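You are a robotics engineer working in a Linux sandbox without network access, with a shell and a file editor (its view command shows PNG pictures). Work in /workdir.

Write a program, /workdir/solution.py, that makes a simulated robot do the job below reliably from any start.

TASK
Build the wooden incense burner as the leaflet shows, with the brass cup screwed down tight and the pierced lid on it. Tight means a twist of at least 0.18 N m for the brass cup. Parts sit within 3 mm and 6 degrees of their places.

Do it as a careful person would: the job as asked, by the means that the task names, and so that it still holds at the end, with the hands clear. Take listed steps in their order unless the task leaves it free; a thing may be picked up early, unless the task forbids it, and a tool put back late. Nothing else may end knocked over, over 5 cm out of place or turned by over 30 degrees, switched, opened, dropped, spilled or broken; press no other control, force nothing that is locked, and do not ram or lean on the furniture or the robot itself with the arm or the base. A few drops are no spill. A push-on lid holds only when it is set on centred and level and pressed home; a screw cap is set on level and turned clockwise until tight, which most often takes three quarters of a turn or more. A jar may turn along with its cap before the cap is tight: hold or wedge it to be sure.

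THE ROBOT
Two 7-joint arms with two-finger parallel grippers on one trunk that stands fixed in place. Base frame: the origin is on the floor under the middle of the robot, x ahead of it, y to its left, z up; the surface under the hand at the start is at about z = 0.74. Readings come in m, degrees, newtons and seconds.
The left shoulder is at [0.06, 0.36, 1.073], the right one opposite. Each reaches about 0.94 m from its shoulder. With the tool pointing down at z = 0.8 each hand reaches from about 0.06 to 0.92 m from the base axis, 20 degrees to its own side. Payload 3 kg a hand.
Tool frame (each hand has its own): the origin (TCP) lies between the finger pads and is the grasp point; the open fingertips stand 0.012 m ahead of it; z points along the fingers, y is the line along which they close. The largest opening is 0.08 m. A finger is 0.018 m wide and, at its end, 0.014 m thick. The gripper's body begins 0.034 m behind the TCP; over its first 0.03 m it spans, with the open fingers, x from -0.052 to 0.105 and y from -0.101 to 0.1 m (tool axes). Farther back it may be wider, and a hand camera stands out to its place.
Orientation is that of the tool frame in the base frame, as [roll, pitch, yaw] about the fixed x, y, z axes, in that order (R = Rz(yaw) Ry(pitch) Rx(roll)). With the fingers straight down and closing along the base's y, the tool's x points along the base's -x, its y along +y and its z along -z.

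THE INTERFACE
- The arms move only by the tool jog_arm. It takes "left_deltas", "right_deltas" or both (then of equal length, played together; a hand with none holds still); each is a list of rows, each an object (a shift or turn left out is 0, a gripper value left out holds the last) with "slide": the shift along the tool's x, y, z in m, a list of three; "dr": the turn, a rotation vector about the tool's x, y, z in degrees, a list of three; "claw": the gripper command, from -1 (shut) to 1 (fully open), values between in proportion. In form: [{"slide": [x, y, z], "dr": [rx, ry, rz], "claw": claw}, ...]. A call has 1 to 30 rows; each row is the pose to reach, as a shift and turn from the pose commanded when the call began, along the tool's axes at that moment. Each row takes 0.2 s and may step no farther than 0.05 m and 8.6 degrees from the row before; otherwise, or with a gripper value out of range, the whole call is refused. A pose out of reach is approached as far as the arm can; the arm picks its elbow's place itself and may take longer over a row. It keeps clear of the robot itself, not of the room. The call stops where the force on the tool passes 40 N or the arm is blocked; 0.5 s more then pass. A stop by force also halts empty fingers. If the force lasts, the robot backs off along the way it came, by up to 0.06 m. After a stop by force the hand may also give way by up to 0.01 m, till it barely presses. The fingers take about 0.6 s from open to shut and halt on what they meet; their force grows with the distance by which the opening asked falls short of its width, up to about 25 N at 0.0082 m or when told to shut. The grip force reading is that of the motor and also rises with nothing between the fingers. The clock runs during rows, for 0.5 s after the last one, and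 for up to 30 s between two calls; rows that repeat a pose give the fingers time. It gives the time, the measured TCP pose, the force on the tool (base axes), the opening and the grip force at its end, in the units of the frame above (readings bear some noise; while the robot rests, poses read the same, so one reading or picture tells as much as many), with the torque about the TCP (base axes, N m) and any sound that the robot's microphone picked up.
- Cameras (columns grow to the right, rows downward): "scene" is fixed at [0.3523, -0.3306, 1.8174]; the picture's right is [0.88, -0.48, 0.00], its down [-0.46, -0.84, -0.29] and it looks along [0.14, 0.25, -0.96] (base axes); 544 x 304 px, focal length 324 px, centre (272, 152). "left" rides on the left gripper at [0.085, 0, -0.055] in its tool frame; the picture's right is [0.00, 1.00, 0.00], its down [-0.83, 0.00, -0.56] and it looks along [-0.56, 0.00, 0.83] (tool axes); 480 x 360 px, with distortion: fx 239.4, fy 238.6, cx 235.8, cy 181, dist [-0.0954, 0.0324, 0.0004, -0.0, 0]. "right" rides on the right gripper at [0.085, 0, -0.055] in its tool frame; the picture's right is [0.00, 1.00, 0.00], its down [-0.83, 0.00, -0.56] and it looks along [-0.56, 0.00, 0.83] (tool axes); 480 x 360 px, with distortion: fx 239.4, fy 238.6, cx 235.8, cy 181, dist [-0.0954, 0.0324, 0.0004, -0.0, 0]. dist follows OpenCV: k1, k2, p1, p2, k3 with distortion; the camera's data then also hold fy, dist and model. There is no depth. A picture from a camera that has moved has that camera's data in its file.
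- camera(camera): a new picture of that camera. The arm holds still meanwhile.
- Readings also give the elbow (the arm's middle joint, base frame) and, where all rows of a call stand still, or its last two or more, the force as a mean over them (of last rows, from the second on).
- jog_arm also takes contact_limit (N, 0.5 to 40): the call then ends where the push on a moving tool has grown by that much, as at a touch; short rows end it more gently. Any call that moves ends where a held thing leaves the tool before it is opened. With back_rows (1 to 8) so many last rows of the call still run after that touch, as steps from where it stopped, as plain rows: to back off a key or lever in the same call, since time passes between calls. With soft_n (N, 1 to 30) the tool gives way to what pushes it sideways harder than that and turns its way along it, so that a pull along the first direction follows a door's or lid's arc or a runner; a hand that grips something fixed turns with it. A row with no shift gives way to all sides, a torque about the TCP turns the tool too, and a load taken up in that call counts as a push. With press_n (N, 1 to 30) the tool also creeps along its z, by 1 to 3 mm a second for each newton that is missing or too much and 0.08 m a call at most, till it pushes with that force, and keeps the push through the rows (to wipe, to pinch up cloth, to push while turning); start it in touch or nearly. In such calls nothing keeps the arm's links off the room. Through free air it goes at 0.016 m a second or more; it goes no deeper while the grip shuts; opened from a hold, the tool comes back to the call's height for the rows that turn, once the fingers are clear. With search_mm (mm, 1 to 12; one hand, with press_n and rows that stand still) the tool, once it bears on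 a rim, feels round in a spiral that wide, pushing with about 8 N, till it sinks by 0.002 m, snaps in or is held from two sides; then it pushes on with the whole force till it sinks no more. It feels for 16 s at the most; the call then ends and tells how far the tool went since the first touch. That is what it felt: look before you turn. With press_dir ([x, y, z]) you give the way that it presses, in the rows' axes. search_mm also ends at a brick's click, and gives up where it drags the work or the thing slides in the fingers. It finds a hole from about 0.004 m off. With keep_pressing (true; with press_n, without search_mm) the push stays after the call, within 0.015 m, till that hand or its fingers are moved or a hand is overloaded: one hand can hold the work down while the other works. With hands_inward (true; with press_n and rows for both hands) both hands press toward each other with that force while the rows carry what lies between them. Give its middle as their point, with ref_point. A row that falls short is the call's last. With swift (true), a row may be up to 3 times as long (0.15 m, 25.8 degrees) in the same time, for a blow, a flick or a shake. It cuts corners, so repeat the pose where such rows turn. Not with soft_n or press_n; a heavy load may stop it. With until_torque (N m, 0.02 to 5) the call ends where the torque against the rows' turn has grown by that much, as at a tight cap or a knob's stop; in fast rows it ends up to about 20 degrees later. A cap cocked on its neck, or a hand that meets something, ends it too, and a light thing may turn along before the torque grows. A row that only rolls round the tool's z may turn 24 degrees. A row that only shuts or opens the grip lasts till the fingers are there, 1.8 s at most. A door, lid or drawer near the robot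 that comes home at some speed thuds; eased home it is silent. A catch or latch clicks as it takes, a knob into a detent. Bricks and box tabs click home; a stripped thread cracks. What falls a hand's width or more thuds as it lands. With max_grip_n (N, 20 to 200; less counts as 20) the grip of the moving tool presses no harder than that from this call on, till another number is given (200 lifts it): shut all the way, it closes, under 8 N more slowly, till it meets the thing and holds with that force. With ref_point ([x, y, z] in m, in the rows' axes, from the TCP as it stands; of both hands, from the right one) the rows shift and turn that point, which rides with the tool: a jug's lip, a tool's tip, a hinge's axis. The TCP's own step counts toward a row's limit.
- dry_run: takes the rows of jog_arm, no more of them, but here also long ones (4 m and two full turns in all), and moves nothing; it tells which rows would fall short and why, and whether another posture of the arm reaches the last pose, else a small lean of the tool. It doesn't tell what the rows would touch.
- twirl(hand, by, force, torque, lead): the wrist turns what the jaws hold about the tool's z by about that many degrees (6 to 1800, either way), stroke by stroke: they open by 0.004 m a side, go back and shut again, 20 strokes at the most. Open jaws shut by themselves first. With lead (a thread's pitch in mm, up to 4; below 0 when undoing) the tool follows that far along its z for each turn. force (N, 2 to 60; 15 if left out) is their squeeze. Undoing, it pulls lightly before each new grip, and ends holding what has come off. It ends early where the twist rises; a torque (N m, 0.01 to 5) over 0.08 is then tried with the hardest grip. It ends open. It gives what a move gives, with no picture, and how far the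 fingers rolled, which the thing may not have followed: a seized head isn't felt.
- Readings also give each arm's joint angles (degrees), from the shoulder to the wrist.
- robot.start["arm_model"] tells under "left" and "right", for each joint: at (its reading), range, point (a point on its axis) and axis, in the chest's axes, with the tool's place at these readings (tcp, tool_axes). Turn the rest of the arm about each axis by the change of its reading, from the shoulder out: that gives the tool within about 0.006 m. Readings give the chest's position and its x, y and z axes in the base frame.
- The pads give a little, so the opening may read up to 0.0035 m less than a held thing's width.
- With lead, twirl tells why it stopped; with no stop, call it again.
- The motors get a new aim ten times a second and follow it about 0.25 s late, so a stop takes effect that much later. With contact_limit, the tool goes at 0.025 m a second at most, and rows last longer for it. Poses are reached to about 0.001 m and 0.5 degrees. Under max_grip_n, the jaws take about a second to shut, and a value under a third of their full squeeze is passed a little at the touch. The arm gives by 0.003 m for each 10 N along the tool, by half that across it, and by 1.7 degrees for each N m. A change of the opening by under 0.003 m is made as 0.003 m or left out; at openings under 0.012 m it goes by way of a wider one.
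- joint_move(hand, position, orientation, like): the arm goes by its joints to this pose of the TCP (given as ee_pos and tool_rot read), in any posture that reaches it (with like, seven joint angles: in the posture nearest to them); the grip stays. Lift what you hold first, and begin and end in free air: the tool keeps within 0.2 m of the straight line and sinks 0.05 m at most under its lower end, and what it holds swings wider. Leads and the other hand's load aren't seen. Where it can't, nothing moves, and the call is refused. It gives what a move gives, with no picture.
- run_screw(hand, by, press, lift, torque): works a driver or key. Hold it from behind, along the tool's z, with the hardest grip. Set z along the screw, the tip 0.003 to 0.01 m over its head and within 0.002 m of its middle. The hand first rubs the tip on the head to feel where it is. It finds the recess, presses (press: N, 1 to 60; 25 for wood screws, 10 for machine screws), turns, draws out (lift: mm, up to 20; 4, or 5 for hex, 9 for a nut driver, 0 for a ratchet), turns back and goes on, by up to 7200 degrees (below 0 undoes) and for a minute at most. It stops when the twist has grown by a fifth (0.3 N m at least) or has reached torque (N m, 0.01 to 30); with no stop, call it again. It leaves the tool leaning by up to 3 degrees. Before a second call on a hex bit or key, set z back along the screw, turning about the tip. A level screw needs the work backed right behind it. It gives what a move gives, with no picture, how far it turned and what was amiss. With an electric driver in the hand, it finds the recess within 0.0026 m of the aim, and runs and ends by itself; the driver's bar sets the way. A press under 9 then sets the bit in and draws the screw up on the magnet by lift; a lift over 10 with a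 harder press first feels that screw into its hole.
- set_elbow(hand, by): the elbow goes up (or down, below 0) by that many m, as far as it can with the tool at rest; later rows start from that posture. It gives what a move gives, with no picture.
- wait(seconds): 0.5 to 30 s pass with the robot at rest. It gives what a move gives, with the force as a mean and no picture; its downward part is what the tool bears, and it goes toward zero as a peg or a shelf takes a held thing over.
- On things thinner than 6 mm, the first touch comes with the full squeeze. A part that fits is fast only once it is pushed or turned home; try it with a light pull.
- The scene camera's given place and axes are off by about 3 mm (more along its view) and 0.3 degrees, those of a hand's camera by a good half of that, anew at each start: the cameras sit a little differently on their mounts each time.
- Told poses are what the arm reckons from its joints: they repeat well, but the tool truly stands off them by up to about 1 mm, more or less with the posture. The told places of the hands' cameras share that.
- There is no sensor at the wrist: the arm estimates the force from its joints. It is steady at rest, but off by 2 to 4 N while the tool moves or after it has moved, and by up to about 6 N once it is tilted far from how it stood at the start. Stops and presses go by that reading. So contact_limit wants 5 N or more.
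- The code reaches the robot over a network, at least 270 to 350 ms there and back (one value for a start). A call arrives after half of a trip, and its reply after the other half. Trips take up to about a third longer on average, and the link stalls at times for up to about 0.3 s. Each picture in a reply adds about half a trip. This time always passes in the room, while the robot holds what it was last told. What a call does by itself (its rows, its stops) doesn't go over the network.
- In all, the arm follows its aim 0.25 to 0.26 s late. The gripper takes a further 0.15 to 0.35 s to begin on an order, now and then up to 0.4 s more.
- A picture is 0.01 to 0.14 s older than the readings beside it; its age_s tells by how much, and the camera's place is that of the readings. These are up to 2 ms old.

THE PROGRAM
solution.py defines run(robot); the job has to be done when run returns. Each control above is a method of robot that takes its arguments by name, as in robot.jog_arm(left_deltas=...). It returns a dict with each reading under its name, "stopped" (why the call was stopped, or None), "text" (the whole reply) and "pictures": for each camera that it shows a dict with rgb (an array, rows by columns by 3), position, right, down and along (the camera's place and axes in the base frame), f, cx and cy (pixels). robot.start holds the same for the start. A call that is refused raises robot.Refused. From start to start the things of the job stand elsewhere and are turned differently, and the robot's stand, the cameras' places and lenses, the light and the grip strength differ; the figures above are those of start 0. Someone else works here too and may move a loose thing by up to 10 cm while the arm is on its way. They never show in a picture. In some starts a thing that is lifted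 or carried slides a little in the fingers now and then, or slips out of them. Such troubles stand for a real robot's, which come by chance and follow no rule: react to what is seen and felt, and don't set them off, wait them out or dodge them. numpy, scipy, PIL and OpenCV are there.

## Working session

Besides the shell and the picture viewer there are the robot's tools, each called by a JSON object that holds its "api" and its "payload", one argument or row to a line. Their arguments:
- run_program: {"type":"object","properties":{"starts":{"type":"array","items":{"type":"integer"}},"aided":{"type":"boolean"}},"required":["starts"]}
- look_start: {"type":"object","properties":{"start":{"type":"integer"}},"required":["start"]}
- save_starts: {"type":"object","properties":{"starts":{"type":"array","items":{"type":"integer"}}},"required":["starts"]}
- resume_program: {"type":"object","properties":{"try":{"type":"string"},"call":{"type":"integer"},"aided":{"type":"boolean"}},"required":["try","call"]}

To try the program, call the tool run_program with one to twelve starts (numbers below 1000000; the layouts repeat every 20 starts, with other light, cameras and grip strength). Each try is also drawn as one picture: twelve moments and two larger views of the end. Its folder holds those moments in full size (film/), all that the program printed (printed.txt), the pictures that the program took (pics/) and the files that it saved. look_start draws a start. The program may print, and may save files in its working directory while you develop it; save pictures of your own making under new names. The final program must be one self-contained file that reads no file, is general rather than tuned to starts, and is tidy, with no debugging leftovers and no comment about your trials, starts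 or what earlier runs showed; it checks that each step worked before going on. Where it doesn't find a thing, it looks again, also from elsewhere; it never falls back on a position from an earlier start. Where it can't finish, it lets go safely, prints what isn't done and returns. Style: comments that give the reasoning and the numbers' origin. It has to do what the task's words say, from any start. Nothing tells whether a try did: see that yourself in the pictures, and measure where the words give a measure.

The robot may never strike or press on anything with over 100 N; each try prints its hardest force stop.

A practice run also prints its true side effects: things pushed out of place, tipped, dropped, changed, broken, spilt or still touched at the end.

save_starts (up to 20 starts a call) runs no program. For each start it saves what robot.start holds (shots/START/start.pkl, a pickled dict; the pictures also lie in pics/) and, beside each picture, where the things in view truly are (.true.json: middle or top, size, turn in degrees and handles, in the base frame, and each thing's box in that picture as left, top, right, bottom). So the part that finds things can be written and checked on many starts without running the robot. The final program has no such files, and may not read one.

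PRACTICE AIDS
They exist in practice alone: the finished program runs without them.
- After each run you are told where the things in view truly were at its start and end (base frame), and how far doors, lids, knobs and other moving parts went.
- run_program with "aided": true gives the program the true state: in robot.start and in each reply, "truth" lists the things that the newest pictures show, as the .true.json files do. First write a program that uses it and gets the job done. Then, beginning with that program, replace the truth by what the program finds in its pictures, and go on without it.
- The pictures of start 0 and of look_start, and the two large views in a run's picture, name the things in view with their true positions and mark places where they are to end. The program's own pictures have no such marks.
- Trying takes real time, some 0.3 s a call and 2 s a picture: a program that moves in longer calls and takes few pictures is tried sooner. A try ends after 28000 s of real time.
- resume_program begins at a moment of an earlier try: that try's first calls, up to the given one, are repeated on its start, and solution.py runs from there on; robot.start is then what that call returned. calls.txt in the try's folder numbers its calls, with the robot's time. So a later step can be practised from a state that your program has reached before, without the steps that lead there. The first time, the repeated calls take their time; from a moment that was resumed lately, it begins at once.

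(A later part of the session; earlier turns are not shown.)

```bash
cd /workdir && cat src/c_hands.py src/d_table.py
```

```text
# ---------------------------------------------------------------- the hands

class Setback(Exception):
    """A step didn't work out; it is begun again, with a fresh look and a fresh grip."""


class Moved(Setback):
    """A thing isn't where it was seen last; what the hand holds is still held well."""


DOWN = np.diag([-1.0, 1.0, -1.0])
HIGH = 0.30          # TCP height at which the hand passes over the 0.265 m leaflet
WRIST_BACK = 0.207   # from the TCP to the wrist joint, as the arm's model gives it
TOUCH_N = 12         # the force reading jumps by up to 6 N where a move turns back


def hand_pose(p, yaw, lean=(0, 0, 0)):
    """Fingers down with the camera behind them, then leant (a rotation vector) and yawed."""
    return Pose(p, turn(UP, yaw) @ rotmat(lean) @ DOWN)


def yaw_and_lean(pose):
    yaw = Pose(R=swing(pose.axis, -UP) @ pose.R).yaw
    return yaw, rotvec(turn(UP, -yaw) @ pose.R @ DOWN)


def hand_boxes(opening):
    """Lower and upper corners, in the tool's frame, of boxes round the half of a hand at +y."""
    y = opening / MM / 2
    return np.array([[(-9, y, -8), (9, y + 15, 12)],             # fingertip
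                     [(-10.5, y + 8, -22), (10.5, y + 24, -8)],  # finger
                     [(-10.5, y + 8, -36), (10.5, y + 27, -22)],
                     [(-32, 0, -110), (32, 101, -34)],           # palm
                     [(-52, 0, -260), (52, 50, -45)],            # wrist and its plug
                     [(0, 0, -90), (105, 30, -40)]]) * MM        # camera


def clearance(tool, opening, points):
    """The smallest gap between a hand and the points or the table."""
    low, high = hand_boxes(opening).transpose(1, 0, 2)
    local = tool.inverse()(points[length(points - tool.p) < 0.3])[:, None]
    local[..., 1] = abs(local[..., 1])
    beyond = np.maximum(low - local, local - high)
    gaps = length(np.maximum(beyond, 0)) + np.minimum(beyond.max(-1), 0)
    x, y, z = tool.R[2]
    heights = tool.height + np.minimum(low * [x, -abs(y), z], high * [x, -abs(y), z]).sum(1)
    # The wrist joint is 0.06 m in radius and lies 0.088 m off the tool's axis.
    wrist = tool.height - WRIST_BACK * z - 0.088 * np.hypot(x, y) - 0.06
    return min(gaps.min(initial=1), heights.min(), wrist)


class Hand:
    def __init__(self, robot, name):
        self.robot, self.name, self.reply = robot, name, robot.start
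        self.side = 1 if name == "left" else -1
        self.shoulder = np.add(self.reply["chest position"],
                               self.reply["arm_model"][name]["point"][0])
        self.aim, self.samples = self.pose, 1
        self.mount_errors = []
        self.view_of(self.reply["pictures"][name])

    def reading(self, key):
        return self.reply[f"{self.name}_{key}"]

    @property
    def pose(self):
        angles = self.reading("tool_rot")
        return Pose(self.reading("ee_pos"), Rotation.from_euler("xyz", angles, True).as_matrix())

    @property
    def width(self):
        return self.reading("grip_width")

    def view_of(self, picture):
        if not self.mount_errors or (self.width > 0.078 and self.pose.height > 0.25):
            self.mount_errors.append(mount_error(View(picture, self.pose, self.width)))
        return View(picture, self.pose, self.width, np.median(self.mount_errors, axis=0))

    def look(self):
        return self.view_of(self.robot.camera(camera=self.name)["pictures"][self.name])

    def stretch(self, pose):
        return length((pose.p - self.shoulder)[:2])

    def middle_yaw(self, pose):
        """The yaw at which the last joint is in the middle of its range of +-164 degrees."""
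        return bearing(pose.p - self.shoulder) - 45 * self.side

    def wrist_turn(self, pose):
        return wrap(yaw_and_lean(pose)[0] - self.middle_yaw(pose))

    def path(self, start, goal, step):
        """A straight way on which the wrist turns through its middle, never past its stop."""
        a, b = (np.r_[pose.p, self.middle_yaw(pose) + self.wrist_turn(pose), yaw_and_lean(pose)[1]]
                for pose in (start, goal))
        stations = [a, b]
        if abs(b[3] - a[3]) > 45:        # a hand that leans far is righted while it turns
            stations[1:1] = [np.r_[q[:4], 0, 0, 0] for q in (a, b) if length(q[4:]) > 30]
        poses = []
        for a, b in zip(stations, stations[1:]):
            angle = abs(b[3] - a[3]) + length(b[4:] - a[4:])
            count = int(max(length(b[:3] - a[:3]) / step, angle / 8)) + 1
            poses += [hand_pose(q[:3], q[3], q[4:]) for q in np.linspace(a, b, count + 1)[1:]]
        return poses

    def rows(self, poses, opening=None):
        claw = {} if opening is None else {"claw": opening / 0.04 - 1}
        steps = [self.aim.inverse() @ pose for pose in poses]
        return {f"{self.name}_deltas": [{"slide": step.p.round(6).tolist(),
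                                         "dr": rotvec(step.R).round(4).tolist(), **claw}
                                        for step in steps]}

    def play(self, poses, opening=None, **options):
        """Runs through the poses; tells why it was stopped, or None."""
        for first in range(0, len(poses), 20):       # no call turns by more than half a circle
            part = poses[first:first + 20]
            try:
                self.reply = self.robot.jog_arm(**self.rows(part, opening), **options)
            except self.robot.Refused as refusal:
                raise Setback(f"a move was refused ({refusal})") from refusal
            self.aim, stopped = part[-1], self.reply["stopped"]
            if stopped:
                break
        self.follow_aim(bool(stopped) or "press_n" in options)
        if stopped and "left the tool" in stopped:
            raise Setback("the part slipped out of the fingers")
        return stopped

    def follow_aim(self, loaded):
        """Rows count from the commanded pose, which isn't told: average the readings for it."""
        miss = self.aim.inverse() @ self.pose
        self.samples = 0 if loaded or length(miss.p) > 4 * MM else self.samples + 1
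        share = 1 / np.clip(self.samples, 1, 6)
        self.aim = self.aim @ Pose(share * miss.p, rotmat(share * rotvec(miss.R)))

    def go(self, goal, opening=None, step=0.04, **options):
        """A move through free air, which has to arrive."""
        stopped = self.play(self.path(self.aim, goal, step), opening, **options)
        if stopped or length(self.pose.p - goal.p) > 15 * MM:
            raise Setback(f"the {self.name} hand didn't get through ({stopped or 'out of reach'})")

    def creep(self, goal):
        self.go(goal, step=5 * MM, contact_limit=TOUCH_N)

    def feel(self, goal, limit=TOUCH_N):
        """Goes on at 10 mm a second until it touches; tells whether it did."""
        return bool(self.play(self.path(self.aim, goal, 2 * MM), contact_limit=limit))

    def grip(self, opening):
        self.play([self.aim], opening)

    def rise(self, height, aside=(0, 0, 0)):
        """20 mm slowly, as a peg may have to leave its hole; then aside at 45 degrees, and up."""
        start = self.aim
        if height > start.height + 5 * MM:
            clear = start.at_height(min(height, start.height + 20 * MM))
            away = clear.shifted(aside).raised(length(aside))
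            if self.play(self.path(start, clear, 5 * MM) + self.path(clear, away, 0.02)
                         + self.path(away, away.at_height(height), 0.03)):
                raise Setback(f"the {self.name} hand is caught")

    def travel(self, goal, opening=None):
        self.rise(min(goal.height, 0.24))            # above the finished burner, 0.219 m high
        self.go(goal, opening)

    def reaches(self, *goals):
        poses = [self.aim.at_height(max(self.aim.height, goals[0].height))]
        for goal in goals:
            poses += self.path(poses[-1], goal, 0.04)[::-4][::-1]
        return "every row is in reach" in self.robot.dry_run(**self.rows(poses[:30]))["text"]

    def park(self):
        """Beside the work, out of the other arm's way."""
        goal = hand_pose([0.42, 0.5 * self.side, TABLE_Z + HIGH], 0)
        if length(self.pose.p - goal.p) > 0.02:
            self.travel(goal)

    def unwind(self):
        """Leant grips can leave the upper arm swung far round, where it is near its stops."""
        first, _, third, *_ = self.reading("joint angles")
        if max(abs(first), abs(third)) > 100:
            self.park()
            with suppress(self.robot.Refused):       # then it has to do as it is
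                self.reply = self.robot.joint_move(
                    hand=self.name, position=self.reading("ee_pos"),
                    orientation=self.reading("tool_rot"),
                    like=self.robot.start[f"{self.name}_joint angles"])
                self.follow_aim(True)


# ---------------------------------------------------------------- what stands on the table

# The width of each thing's patch of colour, and the yaws from which a search for it sets out.
SEARCHES = {"burner": (0.11, (0, 30, 60)), "crown": (0.11, (0, 30, 60)),
            "rack": (0.1, (0, 45, 90, 135)), "cup": (0.05, (0,)), "lid": (0.05, (0,)),
            "pillar": (0.03, ())}
# The tilts at which a part that has fallen can come to rest.
TUMBLED = {"pillar": (0, 90), "crown": (75,), "cup": (71, 90), "lid": (117,)}
LYING = 40           # a part that is tilted by more than this doesn't stand
# What a part's lowest point can rest on: the table, a hole in the rack, the rack, the foot.
FLOORS = np.array([0, 16, 26, 56]) * MM


class Table:
    """The things last seen on the table, by name; "burner" is the foot and all that is on it."""

    def __init__(self):
        self.shapes = {name: SHAPES.get(name, SHAPES["foot"]) for name in SEARCHES}
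        self.sought = set(SEARCHES)
        self.things = {}
        self.last_seen = {}      # also holds the things that have since been lost from sight
        self.racked = []         # the pillars that stand in the rack
        self.tumbled = set()     # names of parts that may have fallen
        self.white = np.zeros(GRID.shape[:2], bool)
        self.paint = np.zeros(GRID.shape[:2], bool)

    def lookalikes(self, name):
        """The other things of wood or brass, whose pixels might be taken for that part's."""
        return self.racked + [thing for other, thing in self.things.items()
                              if other not in ("rack", name)]

    def bare_rack(self):
        """The rack without its pillars, as a list that is empty while it is out of sight."""
        return [Thing(SHAPES["bare rack"], thing.pose)
                for name, thing in self.things.items() if name == "rack"]

    def others(self, name=None):
        return self.lookalikes(name) + (self.bare_rack() if name != "rack" else [])

    def update(self, view, wanted=None, held=()):
        """Takes in a picture.  The wanted thing is forgotten unless this picture shows it."""
        self.white |= from_above(view, view.white) > 0.5
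        self.paint |= from_above(view, view.paint) > 0.5
        before, things = self.things, {}
        # Things of one size and colour compete for a place; the large may hide the small.
        for rivals in (("burner", "crown", "rack"), ("cup", "lid")):
            screens = [*held, *things.values()]
            claims = [(name, thing) for name in rivals if name in self.sought for thing
                      in self.candidates(view, name, before.get(name), name == wanted, screens)]
            for name, thing in sorted(claims, key=lambda claim: -claim[1].score):
                taken = any(length((thing.middle - things[other].middle)[:2])
                            < 0.3 * (SEARCHES[name][0] + SEARCHES[other][0])
                            for other in things if other in rivals)
                if name not in things and not taken:
                    things[name] = thing
        self.things = things
        if "rack" not in things:
            self.racked = []
        for rack in self.bare_rack():
            view.ground = np.maximum(view.paint, convex_mask(view, rack.shape, rack.pose))
            # From afar some pillars are missed, so they are only counted anew for a reason.
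            if (wanted in ("rack", "pillar") and view.share_of(rack) > 0.3 or not self.racked
                    or length(rack.pose.p - before["rack"].pose.p) > 8 * MM):
                self.racked = [pillar for pillar in pillars_in(view, rack, RACK_SEATS, held)
                               if pillar.score > FOUND]
        if "pillar" in self.sought & self.tumbled:
            old = before.get("pillar")
            strays = self.candidates(view, "pillar", old, wanted == "pillar",
                                     [*held, *self.lookalikes("pillar")])
            # Should there be two of them, keep to one.
            same = [new for new in strays if old and length(new.middle - old.middle) < 0.05]
            if strays:
                things["pillar"] = max(same or strays, key=lambda stray: stray.score)
        self.last_seen.update(things)

    def candidates(self, view, name, old, wanted, screens):
        """The places where a thing may be now; old is where it was, if that is known."""
        width, yaws = SEARCHES[name]
        attitudes = [(yaw, 0) for yaw in yaws]
        if name in self.tumbled:
            attitudes += [(yaw, tilt) for tilt in TUMBLED.get(name, ())
                          for yaw in range(0, 360 if tilt else 1, 45)]
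        found = detect(view, self.shapes[name], width, attitudes, screens)
        if name == "burner" and name in self.last_seen:
            found = [self.right_way_round(view, thing, screens) for thing in found[:3]]
        if old:
            screens = [*screens, *self.others(name)]
            found.append(measure(view, grounded(self.shapes[name], old.pose), MEASURED, screens, WIDE))
            in_sight = (view.share_of(old) > 0.95 and length(old.middle - view.pose.p) < 0.42
                        and not (screens and view.hidden(old.middle[None], screens)[0]))
            if not (wanted or in_sight):
                found.append(old)
        return [thing for thing in found if thing.score > FOUND]

    def right_way_round(self, view, burner, screens):
        """Of the square foot's four turns: where its pillars show, or else nearest the last."""
        turns = [measure(view, Thing(burner.shape, burner.pose @ Pose(R=turn(UP, angle))),
                         MEASURED, screens, (4, 2)) for angle in (0, 90, 180, 270)]
        yaw = self.last_seen["burner"].pose.yaw
        return max(turns, key=lambda thing: thing.score - abs(wrap(thing.pose.yaw - yaw)) / 2000)

    def refit(self, view, name, others=()):
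        """Measures a thing close up that may have turned on the spot; None if it isn't there."""
        old = grounded(self.shapes[name], self.things[name].pose)
        for angle in (0, -12, -24, 12, -36, 24, -48, 36):
            start = Thing(old.shape, old.pose @ Pose(R=turn(UP, angle)))
            seen = measure(view, start, MEASURED, others, WIDE)
            if seen.score > FOUND:
                self.things[name] = self.last_seen[name] = seen
                return seen
        return None

    def close_up(self, view, name, thing):
        """Measures a loose part just before it is gripped."""
        start = grounded(thing.shape, thing.pose)
        screens = [other for other in self.others(name) if other is not thing]
        seen = measure(view, start, ON_TABLE, screens, WIDE)
        if name != "crown":
            seen.pose = without_spin(seen.pose, start.pose)
        return seen

    def remove(self, name, part):
        self.things.pop(name, None)
        self.racked = [pillar for pillar in self.racked if length(pillar.middle - part.middle) > 0.01]

    def model_burner(self, shape):
        self.shapes["burner"] = self.last_seen["burner"].shape = shape

    def add_to_burner(self, name, seat):
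        self.model_burner(self.shapes["burner"] + SHAPES[name].placed(seat))

    def leaflet(self):
        """Points on its face: it rises from the front of the white patch, leaning back 30 degrees."""
        # What has paint all round it is a gleam on some other thing.
        sheet = (self.white & ~binary_fill_holes(self.paint)).astype(np.uint8)
        sheet = cv2.morphologyEx(sheet, cv2.MORPH_OPEN, np.ones((2, 5), np.uint8))
        columns = np.flatnonzero(sheet.any(0))
        edge = GRID[sheet.argmax(0)[columns], columns]
        return np.concatenate([edge + [0.55 * h, 0, h] for h in np.arange(0, 0.27, 0.02)])

    def obstacles(self, without=None):
        return np.concatenate([self.leaflet()] + [thing.pose(thing.shape.dots)
                                                  for thing in self.others() if thing is not without])

    def free_spots(self):
        """Places on the paint, 40 mm apart, well off its edges and 0.11 m from everything."""
        bare = cv2.blur(self.paint.astype(np.float32), (31, 31)) > 0.75
        bare &= (GRID[..., 0] > 0.37) & (abs(GRID[..., 1]) < 0.48)
        spots = GRID[::8, ::8][bare[::8, ::8]]
        return spots[KDTree(self.obstacles()[:, :2]).query(spots[:, :2])[0] > 0.11]


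def levelled(pose):
    """Exactly upright or exactly lying, if it is nearly so."""
    for tilt, slack, axis in ((0, 15, UP), (90, 6, unit(pose.axis * [1, 1, 0]))):
        if abs(pose.tilt - tilt) < slack:
            return Pose(pose.p, swing(pose.axis, axis) @ pose.R)
    return pose


def grounded(shape, pose):
    """The thing set exactly on its floor, so that errors don't add up from fit to fit."""
    pose = levelled(pose)
    gaps = TABLE_Z + FLOORS - pose(shape.corners)[:, 2].min()
    return Thing(shape, pose.raised(min(gaps, key=abs)))


def pillars_in(view, base, seats, held=()):
    """A pillar fitted to each seat; where there is none, its score stays under 0.1."""
    places = [Thing(SHAPES["pillar"], base.pose @ seat) for seat in seats]
    return [measure(view, place, SEATED, [base, *held, *(p for p in places if p is not place)])
            for place in places]
```

```bash
cd /workdir && sed -n 1,360p src/e_build.py
```

```text
# ---------------------------------------------------------------- ways to grip

# Height and width of the pillar's upper collar, of the cup's wall above the crown's rim and
# of the lid's knob.
HOLDS = {"pillar": (56 * MM, 17 * MM), "cup": (44 * MM, 53 * MM), "lid": (44 * MM, 15 * MM)}
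# More holds on a part that lies: where along it (mm), how far askew to either side, the most
# that it is wide there (mm), and how unwelcome the hold is because it is less sure.
LYING_HOLDS = {"pillar": [(56, 0, 17, 40), (56, 35, 30, 60), (35, 90, 70, 70)],
               "cup": [(44, 0, 53, 40), (40, 20, 66, 60)],
               "lid": [(44, 0, 15, 40), (11, 0, 55, 40), (14, 30, 60, 60), (20, 60, 60, 140)]}
# Tilts from which a part that is let go on the table still falls back upright.
RIGHTS_ITSELF = {"pillar": (0,), "crown": (0,), "cup": (0, 15), "lid": (0, 20, 38)}

# A pose of the tool with the jaws' opening on the way there, how unwelcome it is, and the
# width that the jaws should find or the seat that the part should get to.
Option = namedtuple("Option", "tool opening penalty width seat", defaults=(0, 0, None))


def backed(tool, by):
    return tool @ Pose(-UP * by)


def difference(a, b):
    """Millimetres plus degrees between two poses."""
    return length(a.p - b.p) / MM + length(rotvec(a.R.T @ b.R))


def room(option, points):
    """The hand's least clearance at an option and on the way to it."""
    tool = option.tool
    way = [tool, backed(tool, 0.035), backed(tool, 0.07), tool.raised(0.04), tool.raised(0.09)]
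    return min(clearance(pose, option.opening, points) for pose in way)


def grasp(tool, width, penalty):
    return Option(tool, min(width + 20 * MM, 0.08), penalty, width)


def grasps(name, pose):
    if name == "crown":
        # The crown is wider than the jaws, so they pinch a wall, which flares by 21.5 degrees.
        return [grasp(pose @ hand_pose(turn(UP, yaw) @ [0, 46.5 * side * MM, 32 * MM], yaw,
                                       (-21.5 * side, 0, 0)), 8 * MM, 0)
                for yaw in range(0, 360, 90) for side in (-1, 1)]
    if pose.tilt > LYING:
        return lying_grasps(name, pose)
    height, width = HOLDS[name]
    # Slantwise to the rack, the next pillar is neither in the fingers' nor in the camera's way.
    yaws = (55, 125, 235, 305) if name == "pillar" and pose.height > 0.01 else range(0, 360, 15)
    return [grasp(pose @ hand_pose(UP * height, yaw, (0, lean, 0)), width, abs(lean))
            for yaw in yaws for lean in (0, -22, 22)]


def lying_grasps(name, pose):
    """A hand that leans toward a lying part's top can stand it up by leaning the other way.

    Where there is no room for that, any other grip at least fetches it out into the open.
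    """
    def over(point, yaw, lean):
        tool = hand_pose(point, yaw, (0, lean, 0))
        lowest = abs(tool.R[2]) @ [9, 0, 12] * MM        # the corner of a fingertip
        floor = max(tool.height - width / 2, 0) if name == "pillar" else 0
        return tool.at_height(max(tool.height, floor + lowest + 1.3 * MM))

    height, width = HOLDS[name]
    found = []
    for end in (pose, pose @ END_OVER_END) if name == "pillar" else (pose,):
        yaw = bearing(end.axis)
        found.append(grasp(over(end(UP * height), yaw, 45), width, 0))
        found += [grasp(over(end(UP * along * MM), yaw + skew + about, lean), span * MM,
                        penalty + abs(lean) / 3)
                  for along, angle, span, penalty in LYING_HOLDS[name] for skew in {-angle, angle}
                  for about in (0, 180) for lean in (0, -25, 25, -45, 45)]
    # The part's own body, such as the lid's rim, may be in the palm's way.
    body = pose(SHAPES[name].dots)
    return [option for option in found if clearance(option.tool, option.opening, body) > MM]


# ---------------------------------------------------------------- building

# How far above its seat a part first meets the burner: the pillar's peg, the rod through the
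# crown's floor, the rod in the cup's base, the lid's lip.
FIRST_TOUCH = {"pillar": 10 * MM, "crown": 25 * MM, "cup": 6 * MM, "lid": 7.5 * MM}
CUP_OPENING = 63 * MM    # any wider, and a finger beside the mounted cup meets the crown
HOLD_DOWN_N = 9          # so pressed, the burner only turns along at 0.5 N m; unpressed at 0.2
TIGHT_NM = 0.22          # the 0.18 N m asked for, and some to spare
# Hand positions from which the cameras, tipped 15 degrees downward, cover the table.
LOOKOUTS = [(0.45, -0.33), (0.47, -0.08), (0.47, 0.18), (0.62, -0.45), (0.62, -0.2),
            (0.6, 0.05), (0.62, 0.38), (0.38, 0.35), (0.38, -0.2)]


class Builder:
    def __init__(self, robot):
        self.hands = [Hand(robot, "left"), Hand(robot, "right")]
        self.hand = self.hands[1]    # one hand works at a time
        self.table = Table()
        self.holes = list(PILLAR_SEATS)
        self.later = ["crown", "cup", "screwing", "lid"]     # the leaflet's steps after the pillars
        self.counted = True          # whether it is certain which holes are empty
        self.part = None             # name of the part in the fingers
        self.grip = None             # its pose in the tool's frame
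        self.taken = None            # the tool's pose when it was gripped
        self.misses = 0              # how often it has failed to go home
        self.chosen, self.failed = [], []    # the tool pose last chosen; those that led nowhere

    def use(self, hand):
        self.hands[hand is self.hands[0]].park()
        self.hand = hand

    def hand_for(self, pose):
        if self.hand.stretch(pose) > 0.72:
            self.use(min(self.hands, key=lambda hand: hand.stretch(pose)))
        return self.hand

    def lose(self, name):
        """A part isn't where it should be: it may have fallen, even onto the pillars."""
        self.table.tumbled.add(name)
        self.counted = False

    # ------------------------------------------------------------ looking

    def look(self, wanted=None):
        view = self.hand.look()
        self.table.update(view, wanted, [self.measure_grip(view)] if self.part else [])

    def measure_grip(self, view):
        held = measure_held(view, SHAPES[self.part], self.grip, list(self.table.things.values()))
        log('held', self.part, held, view.tool.inverse() @ held.pose)  #DEV
        if self.hand.width < 2 * MM or held.score < 0.3:
            raise Setback(f"the {self.part} isn't where it should be in the fingers")
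        before, self.grip = self.grip, view.tool.inverse() @ held.pose
        # A pillar that leans by 2 degrees wedges in its hole and springs out when it is let go.
        # No picture tells its lean that well, so one that has slid is stood down and taken anew.
        if self.part == "pillar" and length(self.grip.p - before.p) > 3 * MM:
            raise Setback("the pillar has slid in the fingers")
        return held

    def search(self, name, found):
        """Looks from one place after another, the nearest first, until found() holds."""
        places = list(LOOKOUTS)
        if name == "pillar" and "rack" in self.table.things:
            places.append(tuple(self.table.things["rack"].middle[:2]))
        while not found():
            if not places:
                self.lose(name)
                raise Setback(f"the {name} is nowhere to be seen")
            x, y = min(places, key=lambda xy: length(xy - self.hand.pose.p[:2]))
            places.remove((x, y))
            pose = hand_pose([x, y, TABLE_Z + HIGH], 0, (0, 15, 0))
            if not self.part:
                self.use(self.hands[int(y < 0)])
            if self.hand.stretch(pose) < 0.72:
                self.hand.travel(pose, None if self.part else 0.08)
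                self.look()

    def find(self, name):
        self.search(name, lambda: name in self.table.things)
        return self.table.things[name]

    def look_at(self, point, side):
        """A picture of a point from within easy reach, with the wrist turned by side degrees."""
        spot = Pose(point).at_height(self.carry_height() + 0.07)
        hand = self.hand_for(spot)
        stretch, outward = hand.stretch(spot), unit((spot.p - hand.shoulder) * [1, 1, 0])
        spot = spot.shifted(outward * (np.clip(stretch, 0.42, 0.68) - stretch))
        tool = hand_pose(spot.p, hand.middle_yaw(spot) + side * hand.side)
        hand.travel(tool @ Pose([0.04, 0, 0]), 0.08)
        return hand.look()

    def pin_down(self, name):
        """One picture doesn't tell if a fallen part lies on the table or higher up; three do."""
        table = self.table
        point, views, sightings = table.things[name].middle, [], []
        for side in (-40, 20, 80):
            views.append(self.look_at(point, side))
            table.update(views[-1], name)
            seen = table.things.get(name)
            if seen and length(seen.middle - point) < 0.07:
                sightings.append((views[-1].pose.p, seen))
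        if not sightings:
            raise Moved(f"the {name} isn't where it seemed to be")
        pose = triangulate(views, sightings, table.lookalikes(name), table.others(name))
        if name == "pillar" and pose.tilt > 90:
            pose = pose @ END_OVER_END
        table.things[name] = grounded(SHAPES[name], pose)
        log('pinned', pose, (pose(SHAPES[name].middle) / MM).round(1), table.things[name])  #DEV

    def loose(self, name):
        """The known parts of that name that wait, in the order in which to take them."""
        strays = [thing for other, thing in self.table.things.items() if other == name]
        if name != "pillar":
            return strays
        burner = self.table.last_seen["burner"]
        racked = sorted(self.table.racked, key=lambda part: length(part.middle - burner.middle))
        # A stray comes first, unless it lies so near the rack's pillars that they are in the way.
        hemmed_in = any(stray.pose.tilt > LYING and length(stray.middle - part.middle) < 0.08
                        for stray in strays for part in racked)
        return racked + strays if hemmed_in else strays + racked

    # ------------------------------------------------------------ choosing the hand's pose

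    def carry_height(self):
        """The height at which a held part's underside clears the burner, with room to slide."""
        return self.table.shapes["burner"].corners[:, 2].max() + 25 * MM

    def cost(self, option, points):
        """How unwelcome an option is, counted like millimetres of missing room."""
        hand, tool = self.hand, option.tool
        wrist = hand.wrist_turn(tool)
        gap = room(option, points) if abs(wrist) < 135 else 0
        if gap <= 0:
            return np.inf
        # The elbow nears its stops unless the wrist is 0.4 to 0.72 m from the shoulder.
        strain = abs(length(backed(tool, WRIST_BACK).p - hand.shoulder) - 0.56) - 0.16
        failures = sum(difference(tool, failed) < 20 for failed in self.failed)
        # A far turn of the wrist takes the whole arm round with it, the more the hand leans.
        wound = abs(wrist - 25 * hand.side) / 25 * max(1, angle_between(tool.axis, -UP) / 8 - 2)
        return option.penalty - min(gap / MM, 20) + wound + 200 * max(strain, 0) + 30 * failures

    def choose(self, options, height, without=None):
        """The best option that the hand can get to, down from that height; or None."""
        points = self.table.obstacles(without)
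        ranked = sorted(((self.cost(option, points), option) for option in options),
                        key=lambda entry: entry[0])
        for cost, option in ranked[:40]:
            tool = option.tool
            if cost < np.inf and self.hand.reaches(tool.at_height(height), backed(tool, 0.07), tool):
                log('choose', self.hand.name, round(cost, 1), round(self.hand.wrist_turn(option.tool)), option.tool, sum(c < np.inf for c, _ in ranked))  #DEV
                self.chosen = [tool]
                return option
        log('no choice', self.hand.name, sum(c < np.inf for c, _ in ranked))  #DEV
        return None

    # ------------------------------------------------------------ picking up, setting down

    def fetch(self, name):
        """Takes a part; one that doesn't stand upright is first stood on the table."""
        for _ in range(4):
            if self.pick(name).pose.tilt < 2:
                return
            self.set_down()
        raise Setback(f"the {name} won't stand")

    def pick(self, name):
        """Grips a part and lifts it; gives the part as it stood."""
        thing, option = self.hover_over(name)
        racked = thing in self.table.racked
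        thing, option = self.close_in(name, thing, option)
        hand = self.hand
        hand.creep(option.tool)
        hand.grip(0)
        log('grip', name, hand.width, hand.pose.inverse() @ thing.pose)  #DEV
        lying = thing.pose.tilt > LYING and name != "crown"
        least = 4 * MM if lying else option.width - 6 * MM           # the pads give
        if not least < hand.width < option.width + 2 * MM:
            self.let_go(option.opening)
            self.table.tumbled.add(name)
            raise Setback(f"the fingers didn't close on the {name}")
        grip = hand.pose.inverse() @ thing.pose
        if lying and hand.width < 20 * MM:                           # it now lies along the pads
            grip = Pose(R=swing(grip.axis, grip.axis * [1, 0, 1])) @ grip
        if name == "pillar" and grip.inverse().p[2] < 35 * MM:
            grip = grip @ END_OVER_END
        self.part, self.grip, self.taken = name, grip, hand.pose
        self.table.remove(name, thing)
        # Soon away from over the rack, where a falling pillar would knock the others about.
        hand.rise(self.carry_height() + 55 * MM, (-0.06 * racked, 0, 0))
        return thing

    def hover_over(self, name):
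        """Goes above a part and looks; follows it if someone has moved it meanwhile."""
        self.find("burner")
        self.search(name, lambda: self.loose(name))
        height = self.carry_height() + 30 * MM
        for _ in range(4):
            known = self.table.things.get(name)
            fallen = known and (name == "pillar" or known.pose.tilt > LYING)
            if fallen:
                self.pin_down(name)
            thing, option = self.choose_grasp(name, height)
            self.hand.travel(option.tool.at_height(height), option.opening)
            if fallen and thing not in self.table.racked:
                return thing, option
            self.look("rack" if thing in self.table.racked else name)
            expected = thing.middle
            thing = min(self.loose(name), key=lambda p: length(p.middle - expected), default=None)
            if thing is None:
                break
            shift = (thing.middle - expected) * [1, 1, 0]
            option = option._replace(tool=option.tool.shifted(shift))
            if length(shift) < 8 * MM and room(option, self.table.obstacles(thing)) > 0:
                return thing, option
        raise Moved(f"the {name} isn't where it was")

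    def choose_grasp(self, name, height):
        """Best with the hand that reaches both the part and the burner with ease."""
        for thing in self.loose(name):
            ends = thing.pose, self.table.last_seen["burner"].pose
            for hand in sorted(self.hands, key=lambda hand: max(map(hand.stretch, ends))):
                self.use(hand)
                option = self.choose(grasps(name, thing.pose), height, thing)
                if option:
                    return thing, option
        self.table.things.pop(name, None)
        raise Setback(f"neither hand has a free way to the {name}")

    def close_in(self, name, thing, option):
        """A last look from 35 mm before the grip; gives the part and the grip as seen there."""
        self.hand.go(backed(option.tool, 70 * MM))
        self.hand.creep(backed(option.tool, 35 * MM))
        seen = self.table.close_up(self.hand.look(), name, thing)
        log('close', name, seen)  #DEV
        if seen.score < FOUND or length(seen.middle - thing.middle) > 8 * MM:
            raise Moved(f"the {name} isn't where it was")
        nearest = min(grasps(name, seen.pose), key=lambda new: difference(new.tool, option.tool))
        if difference(nearest.tool, option.tool) > 25:
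            raise Moved(f"the {name} has turned")
        self.hand.go(backed(nearest.tool, 30 * MM))
        return seen, nearest

    def release_opening(self):
        return min(self.hand.width + 11 * MM, 0.08)

    def let_go(self, opening):
        self.part = None
        self.hand.grip(opening)
        self.hand.go(backed(self.hand.aim, 40 * MM), step=10 * MM)

    def ways_to_set_down(self, lean):
        """Poses of the hand, at that lean, in which the held part just touches a free spot."""
        hand = self.hand
        burner = self.table.last_seen["burner"].pose
        builder = min(self.hands, key=lambda other: other.stretch(burner))
        spots = [spot for spot in self.table.free_spots()
                 if all(0.36 < one.stretch(Pose(spot)) < 0.72 for one in (hand, builder))]
        corners = self.grip(SHAPES[self.part].corners)
        for spot in spots[::len(spots) // 24 + 1]:
            outward = unit((spot - hand.shoulder) * [1, 1, 0])
            way = length((spot - hand.pose.p)[:2])
            for yaw in range(0, 360, 30):
                tool = hand_pose(spot, yaw, lean)
                # Leaning outward, away from the shoulder, is what the wrist does best.
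                yield Option(tool.raised(TABLE_Z - tool(corners)[:, 2].min()),
                             self.release_opening(), 20 * way - 10 * tool.axis @ outward)

    def choose_set_down(self, height):
        """Upright, or tilted no more than it recovers from; else where it can be stood up next."""
        lean = yaw_and_lean(self.grip.inverse())[1]
        for slack in RIGHTS_ITSELF[self.part]:
            eased = lean - unit(lean) * min(slack, length(lean))
            option = self.choose(self.ways_to_set_down(eased), height)
            if option:
                return option
        points = self.table.obstacles()
        options = []
        for option in self.ways_to_set_down(yaw_and_lean(self.taken)[1]):
            next_grasp = grasps(self.part, option.tool @ self.grip)[0]
            options.append(option._replace(penalty=option.penalty + self.cost(next_grasp, points)))
        return self.choose(options, height)
```

```bash
cd /workdir && sed -n 361,700p src/e_build.py; cat xi.py xr.py xb.sh
```

```text
    def set_down(self):
        """Puts the held part on a free spot of the table and looks how it stands."""
        hand, name = self.hand, self.part
        height = self.carry_height() + 55 * MM
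        hand.rise(height)
        option = self.choose_set_down(height)
        if not option:
            raise Setback(f"there is no room to set the {name} down")
        hand.go(option.tool.at_height(height), step=0.03)
        hand.go(option.tool.raised(30 * MM))             # it may have slid down by that much
        hand.feel(option.tool.raised(-1.5 * MM), 8)
        log('down', hand.pose, hand.reading('wrist_force'), hand.reply['stopped'])  #DEV
        self.table.tumbled.add(name)
        self.table.things[name] = Thing(SHAPES[name], option.tool @ self.grip)
        self.let_go(option.opening)
        hand.travel(hand_pose(option.tool.at_height(height).p, yaw_and_lean(option.tool)[0]))
        self.look(name)
        hand.unwind()

    # ------------------------------------------------------------ joining

    def hover_at(self, seat):
        """Carries the part over a seat and looks; gives the seat, turned as suits the hand."""
        yaws = range(0, 360, 90) if self.part == "crown" else np.arange(22.5, 360, 45)
        seats = [seat @ Pose(R=turn(UP, yaw)) for yaw in yaws]
        if self.part != "crown":
            self.grip = without_spin(self.grip, Pose(R=DOWN))
        for _ in range(4):
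            hold = self.grip.inverse()
            height = self.carry_height() + hold.p[2]
            self.hand.rise(height)
            pose = self.find("burner").pose
            option = self.choose([Option(pose @ seat @ hold, self.release_opening(), seat=seat)
                                  for seat in seats], height)
            if not option:
                raise Setback(f"held like this, the {self.part} can't be brought to its seat")
            self.hand.go(option.tool.at_height(height), step=0.03)
            self.look("burner")
            if "burner" in self.table.things:
                moved = (pose @ seat).inverse() @ self.table.things["burner"].pose @ seat
                slid = length(self.grip.inverse().p - hold.p)
                if length(moved.p) < 8 * MM and abs(wrap(moved.yaw)) < 5 and slid < 5 * MM:
                    return option.seat
        raise Moved("the burner isn't where it was")

    def compare(self, seat):
        """The held part's pose and that of its seat, both from one new picture."""
        view = self.hand.look()
        held = self.measure_grip(view)
        seen = self.table.refit(view, "burner", [held])
        if not seen:
            raise Moved("the burner isn't where it was")
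        # The burner stands level, whatever slight tilt its fit has taken on.
        goal = Pose((seen.pose @ seat).p, turn(UP, seen.pose.yaw) @ seat.R)
        log('compare', seen, 'off', ((held.pose.p - goal.p) @ view.tool.R / MM).round(1))  #DEV
        return held.pose, goal if self.part == "crown" else without_spin(goal, held.pose)

    def align(self, seat):
        """Centres the part 5 mm above its first touch; gives the way down to its seat."""
        gap = FIRST_TOUCH[self.part] + 5 * MM
        self.hand.creep((self.table.things["burner"].pose @ seat).raised(gap) @ self.grip.inverse())
        # After a miss, aim 0.8 mm aside, another way each time, in case the picture misleads.
        aside = turn(UP, 137 * self.misses)[0] * 0.8 * MM * (self.misses > 1)
        for _ in range(6):
            held, goal = self.compare(seat)
            shift, angles = goal.raised(gap).p + aside - held.p, rotvec(goal.R @ held.R.T)
            if length(shift[:2]) < 0.6 * MM and length(angles) < 0.7:
                return gap - shift[2]
            if length(shift[:2]) > 12 * MM:
                raise Moved("the burner isn't where it was")
            # The joints stick by about 0.5 mm and then overshoot, so go only most of the way.
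            nudge = Pose(held.p + 0.8 * shift, rotmat(0.8 * angles) @ held.R) @ held.inverse()
            self.hand.go(nudge @ self.hand.aim, step=5 * MM)
        return gap - 0.2 * shift[2]

    def join(self, seat):
        """Sets the held part into its seat and sees that it is home; keeps hold of it."""
        hand = self.hand
        seat = self.hover_at(seat)
        way = self.align(seat)
        before = self.grip
        for _ in range(2):                           # a brush on the way can end a push early
            hand.feel(hand.aim.raised(-way - 3 * MM))    # 3 mm past the seat make a push of 10 N
            log('push', hand.reading('wrist_force'), hand.reply['stopped'])  #DEV
            held, goal = self.compare(seat)
            way = held.height - goal.height
            centred = length((held.p - goal.p)[:2]) < 3 * MM and held.tilt < 4
            if way < 1.9 * MM or not centred:
                break
        if way >= 1.9 * MM or not centred:
            self.misses += 1
            raise Setback(f"the {self.part} didn't go home")
        self.misses = 0
        # If the seat has drawn the part's lower end aside, the hand follows to right it.
        drawn = hand.aim.R @ (self.grip.p - before.p) * [1, 1, 0]
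        if length(drawn) > 0.8 * MM:
            hand.go(hand.aim.shifted(drawn))
            self.compare(seat)  #DEV

    # ------------------------------------------------------------ checking

    def inspect(self, sides, extra=None):
        """Pictures of the burner, each with its fit; extra is a shape that may stand on it.

        A side is a turn of the wrist, or None for a picture from where the hand is.
        """
        for side in sides:
            pose = self.find("burner").pose
            view = self.hand.look() if side is None else self.look_at(pose.p, side)
            burner = self.table.refit(view, "burner", [Thing(extra, pose)] if extra else [])
            if burner:
                yield view, burner
            else:
                self.table.update(view, "burner")

    def sits(self, name, seat, sides=(None, 50, -10, 20)):
        """Whether a part is seen in its seat; in doubt, the hand looks from other sides too."""
        for view, burner in self.inspect(sides, SHAPES[name].placed(seat)):
            goal = burner.pose @ seat
            part = fit([view], Thing(SHAPES[name], goal), SEATED, [burner])
            log('sits', name, burner, part, 'off', ((part.pose.p - goal.p) @ view.tool.R / MM).round(1), round(shows_through(view, burner, part), 2))  #DEV
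            # The lid's outline also fits the open cup, but then the cup's inside shows through.
            least = max(0.4, shows_through(view, burner, part) + 0.15)
            if part.score > least and length(part.pose.p - goal.p) < 2.5 * MM:
                return True
        return False

    def confirm(self, name, seat):
        if not self.sits(name, seat):
            self.lose(name)
            raise Setback(f"the {name} didn't stay in its seat")

    def count_pillars(self):
        """Sees which holes are empty: whatever falls on a pillar can knock it out."""
        self.table.model_burner(SHAPES["uncounted foot"])
        scores = []
        for view, foot in self.inspect((20, -20, 60)):
            pillars = pillars_in(view, Thing(SHAPES["foot"], foot.pose), PILLAR_SEATS)
            scores.append([pillar.score for pillar in pillars])
            log('count', foot, np.round(scores[-1], 2))  #DEV
            holes = [seat for seat, best in zip(PILLAR_SEATS, np.max(scores, 0)) if best < 0.25]
            if holes == self.holes:
                break
            self.table.tumbled.add("pillar")
        if not scores:
            raise Moved("the burner isn't where it was")
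        self.holes, self.counted = holes, True
        filled = [SHAPES["pillar"].placed(seat) for seat in PILLAR_SEATS if seat not in holes]
        self.table.model_burner(sum(filled, SHAPES["foot"]))

    # ------------------------------------------------------------ screwing

    def twist(self, angle):
        """Turns the cup clockwise, pressing down; gives the torque against the turn."""
        hand = self.hand
        steps = np.linspace(0, -angle, int(np.ceil(angle / 8)) + 1)[1:]
        poses = [Pose(hand.aim.p, turn(UP, step) @ hand.aim.R) for step in steps]
        stopped = hand.play(poses, press_n=HOLD_DOWN_N)
        if stopped:
            raise Setback(f"the cup couldn't be turned ({stopped})")
        return hand.reading("moment")[2]

    def stroke_start(self):
        """The grip on the mounted cup, with the wrist wound back for a stroke of 240 degrees."""
        centre = self.find("burner").pose.at_height(SCREWED_DOWN.p[2] + 46 * MM)
        return hand_pose(centre.p, self.hand_for(centre).middle_yaw(centre) + 122)

    def look_at_cup(self):
        """Goes above the start of a stroke and measures the burner, following it if it moves."""
        for _ in range(4):
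            tool = self.stroke_start()
            self.hand.travel(tool.raised(45 * MM), CUP_OPENING)
            view = self.hand.look()
            cup = Thing(SHAPES["cup"], self.table.things["burner"].pose @ SCREWED_DOWN)
            burner = self.table.refit(view, "burner", [cup])
            if not burner:
                self.table.update(view, "burner")
            elif length((burner.pose.p - tool.p)[:2]) < 8 * MM:
                return
        raise Moved("the burner isn't where it was")

    def grip_mounted_cup(self):
        tool = self.stroke_start()
        self.hand.travel(tool.raised(28 * MM), CUP_OPENING)
        self.hand.creep(tool)
        self.hand.grip(0)
        if abs(self.hand.width - HOLDS["cup"][1]) > 7 * MM:
            raise Setback("the fingers didn't close on the cup")

    def stroke(self, free):
        """Turns the gripped cup as far as the wrist goes; tells whether it began to resist.

        free collects the torque readings while it turns freely, which give their zero.
        """
        hand = self.hand
        lowest = hand.pose.height - 4 * MM           # the fingers may slide down toward the crown
        while hand.wrist_turn(hand.pose) > -105 and hand.pose.height > lowest:
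            torque = self.twist(16)
            log('tw', len(free), torque, hand.pose, hand.reading('wrist_force'))  #DEV
            # One reading is off by up to 0.25 N m, so the mean of eight has to bear it out.
            enough = TIGHT_NM + (np.median(free) if len(free) > 5 else 0.2)
            if torque < enough:
                free.append(torque)
                continue
            checks = [self.twist(2) for _ in range(8)]
            log('checks', round(enough, 2), checks)  #DEV
            if np.mean(checks) > enough:
                return True
        return False

    def tighten(self):
        """Turns until the cup is felt to resist and is seen to drag the burner round with it.

        If the burner stands too firmly for that, it has to resist in two strokes running.
        """
        free, resisted = [], 0
        self.look_at_cup()
        for _ in range(14):                          # twice the thread's four turns
            self.grip_mounted_cup()
            yaw = self.table.things["burner"].pose.yaw
            resisted = resisted + 1 if self.stroke(free) else 0
            self.hand.grip(CUP_OPENING)
            self.look_at_cup()
            dragged = wrap(yaw - self.table.last_seen["burner"].pose.yaw, 90)
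            log('dragged', dragged, resisted)  #DEV
            if resisted and (abs(dragged) > 3 or resisted > 1):
                self.confirm("cup", SCREWED_DOWN)
                self.table.add_to_burner("cup", SCREWED_DOWN)
                return
        raise Setback("the cup doesn't get tight")

    # ------------------------------------------------------------ the leaflet's steps

    def put_on(self, name):
        """Fetches a part, joins it to the burner and lets go; gives its seat."""
        if not self.part:
            self.fetch(name)
        # The far holes first, so that no pillar stands between the camera and the next.
        pose = self.table.last_seen["burner"].pose
        seat = SEATS.get(name) or max(self.holes, key=lambda hole: self.hand.stretch(pose @ hole))
        self.join(seat)
        self.let_go(min(self.release_opening(), CUP_OPENING))
        self.confirm(name, seat)
        return seat

    def add_pillar(self):
        seat = self.put_on("pillar")
        self.table.add_to_burner("pillar", seat)
        self.holes.remove(seat)
        self.counted = bool(self.holes)              # count them once more before the crown

    def add(self, name):
        # A part that got lost right over the burner may have dropped into its seat.
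        missing = name in self.table.tumbled and not (self.part or self.loose(name))
        if not (missing and self.sits(name, SEATS[name], (20,))):
            self.put_on(name)
        if name != "cup":
            self.table.add_to_burner(name, SEATS[name])

    def todo(self):
        return ["pillar"] * len(self.holes) + self.later

    def advance(self):
        """Does the next step."""
        if not self.counted and "crown" in self.later:
            self.count_pillars()
        self.table.sought = {"burner", "rack", *self.todo()}
        if self.holes:
            self.add_pillar()
        elif self.later[0] == "screwing":
            self.tighten()
            self.later.pop(0)
        else:
            self.add(self.later[0])
            self.later.pop(0)

    def back_off(self, keep_hold):
        """After a setback: up and clear of everything, and what is held goes on the table."""
        hand = self.hand
        if self.part:
            hand.grip(0)
            if hand.width < 2 * MM:
                self.lose(self.part)
                self.part = None
        if not self.part:
            hand.grip(self.release_opening())
        hand.rise(self.carry_height() + 60 * MM)
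        if not self.part:
            self.look()
            hand.unwind()
        elif not keep_hold:
            self.set_down()

    def insist(self, step, *arguments):
        """Tries a step until it works, ten times at the most."""
        setback, self.failed = None, []
        for _ in range(10):
            try:
                if setback:
                    self.back_off(isinstance(setback, Moved))
                step(*arguments)
                return True
            except Setback as reason:
                print(f"Setback: {reason}.")
                setback = reason
                self.failed += self.chosen
        return False

    def survey(self):
        self.search("whole kit", lambda: set(SEARCHES) - {"pillar"} <= set(self.table.things))

    def build(self):
        """Gives the steps that are not done."""
        going = self.insist(self.survey) or "burner" in self.table.last_seen
        for _ in range(16):                          # eight steps, and pillars that are knocked out
            if going and self.todo():
                going = self.insist(self.advance)
        if not going:
            self.insist(self.back_off, False)
        self.insist(self.hand.park)
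        return self.todo()


def run(robot):
    todo = Builder(robot).build()
    print(f"Not done: {', '.join(todo)}." if todo else "The incense burner is built.")

# drop injection
FR = (0.2, 0.75); WHICH = {('crown', 0), ('cup', 0), ('lid', 0), ('cup', 1), ('lid', 1)}
_cnt = {}; _arm = [None]; _rng = [None]
_hover = Builder.hover_at
def _h(s, seat):
    if _rng[0] is None: _rng[0] = np.random.default_rng(int(abs(s.hands[0].robot.start['left_ee_pos'][0]) * 1e4 + s.hands[0].robot.start['pictures']['left']['rgb'].sum() % 1000))
    k = _cnt[s.part] = _cnt.get(s.part, -1) + 1
    if (s.part, k) in WHICH: _arm[0] = _rng[0].uniform(*FR)
    return _hover(s, seat)
Builder.hover_at = _h
_go = Hand.go
def _g(s, goal, opening=None, step=0.04, **o):
    if _arm[0] is None or step != 0.03: return _go(s, goal, opening, step, **o)
    poses = s.path(s.aim, goal, step); k = min(int(_arm[0] * len(poses)), len(poses) - 1); _arm[0] = None
    poses = poses[:k + 3]; rows = s.rows(poses)
    for r in list(rows.values())[0][max(k - 1, 0):]: r['claw'] = (s.width + .005) / .04 - 1
    s.reply = s.robot.jog_arm(**rows); s.aim = poses[-1]; log('INJECT', k, s.pose)
    raise Setback("the part slipped out of the fingers")
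Hand.go = _g

def resumed(robot, later, xy, yaw, tumbled):
    robot.jog_arm(left_deltas=[{'claw': 1}], right_deltas=[{'claw': 1}])
    robot.start = dict(robot.wait(seconds=0.5)); robot.start['pictures'] = {h: robot.camera(camera=h)['pictures'][h] for h in ('left', 'right')}
    robot.start['arm_model'] = {'left': {'point': [[.06, .36, 0]]}, 'right': {'point': [[.06, -.36, 0]]}}
    b = Builder(_Spy(robot)); sh = sum(map(SHAPES['pillar'].placed, PILLAR_SEATS), SHAPES['foot'])
    if 'crown' not in later: sh = sh + SHAPES['crown'].placed(SEATS['crown'])
    if 'screwing' not in later: sh = sh + SHAPES['cup'].placed(SCREWED_DOWN)
    b.table.shapes['burner'] = sh; b.table.things['burner'] = b.table.last_seen['burner'] = Thing(sh, Pose([*xy, TABLE_Z], turn(UP, yaw)), 0.8)
    b.holes, b.later, b.table.tumbled = [], later, set(tumbled); b.table.sought = {'burner', 'rack', *later}
    for h in b.hands: b.table.update(h.view_of(robot.start['pictures'][h.name]))
    b.survey = lambda: None
    return b
def only(name, *idx):
    global lying_grasps
    full, orig, picks = LYING_HOLDS[name], lying_grasps, [0]
    pick = Builder.pick
    def p(s, n):
        r = pick(s, n); picks[0] += 1; return r
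    def g(n, pose):
        LYING_HOLDS[name] = full if picks[0] else [full[i] for i in idx]
        return orig(n, pose)[0 if picks[0] else 1:]
    lying_grasps = g; Builder.pick = p
#!/bin/bash
cd /workdir; echo "$1" > /tmp/p.py; ./build.sh "xs.py xr.py /tmp/p.py" >/dev/null
```

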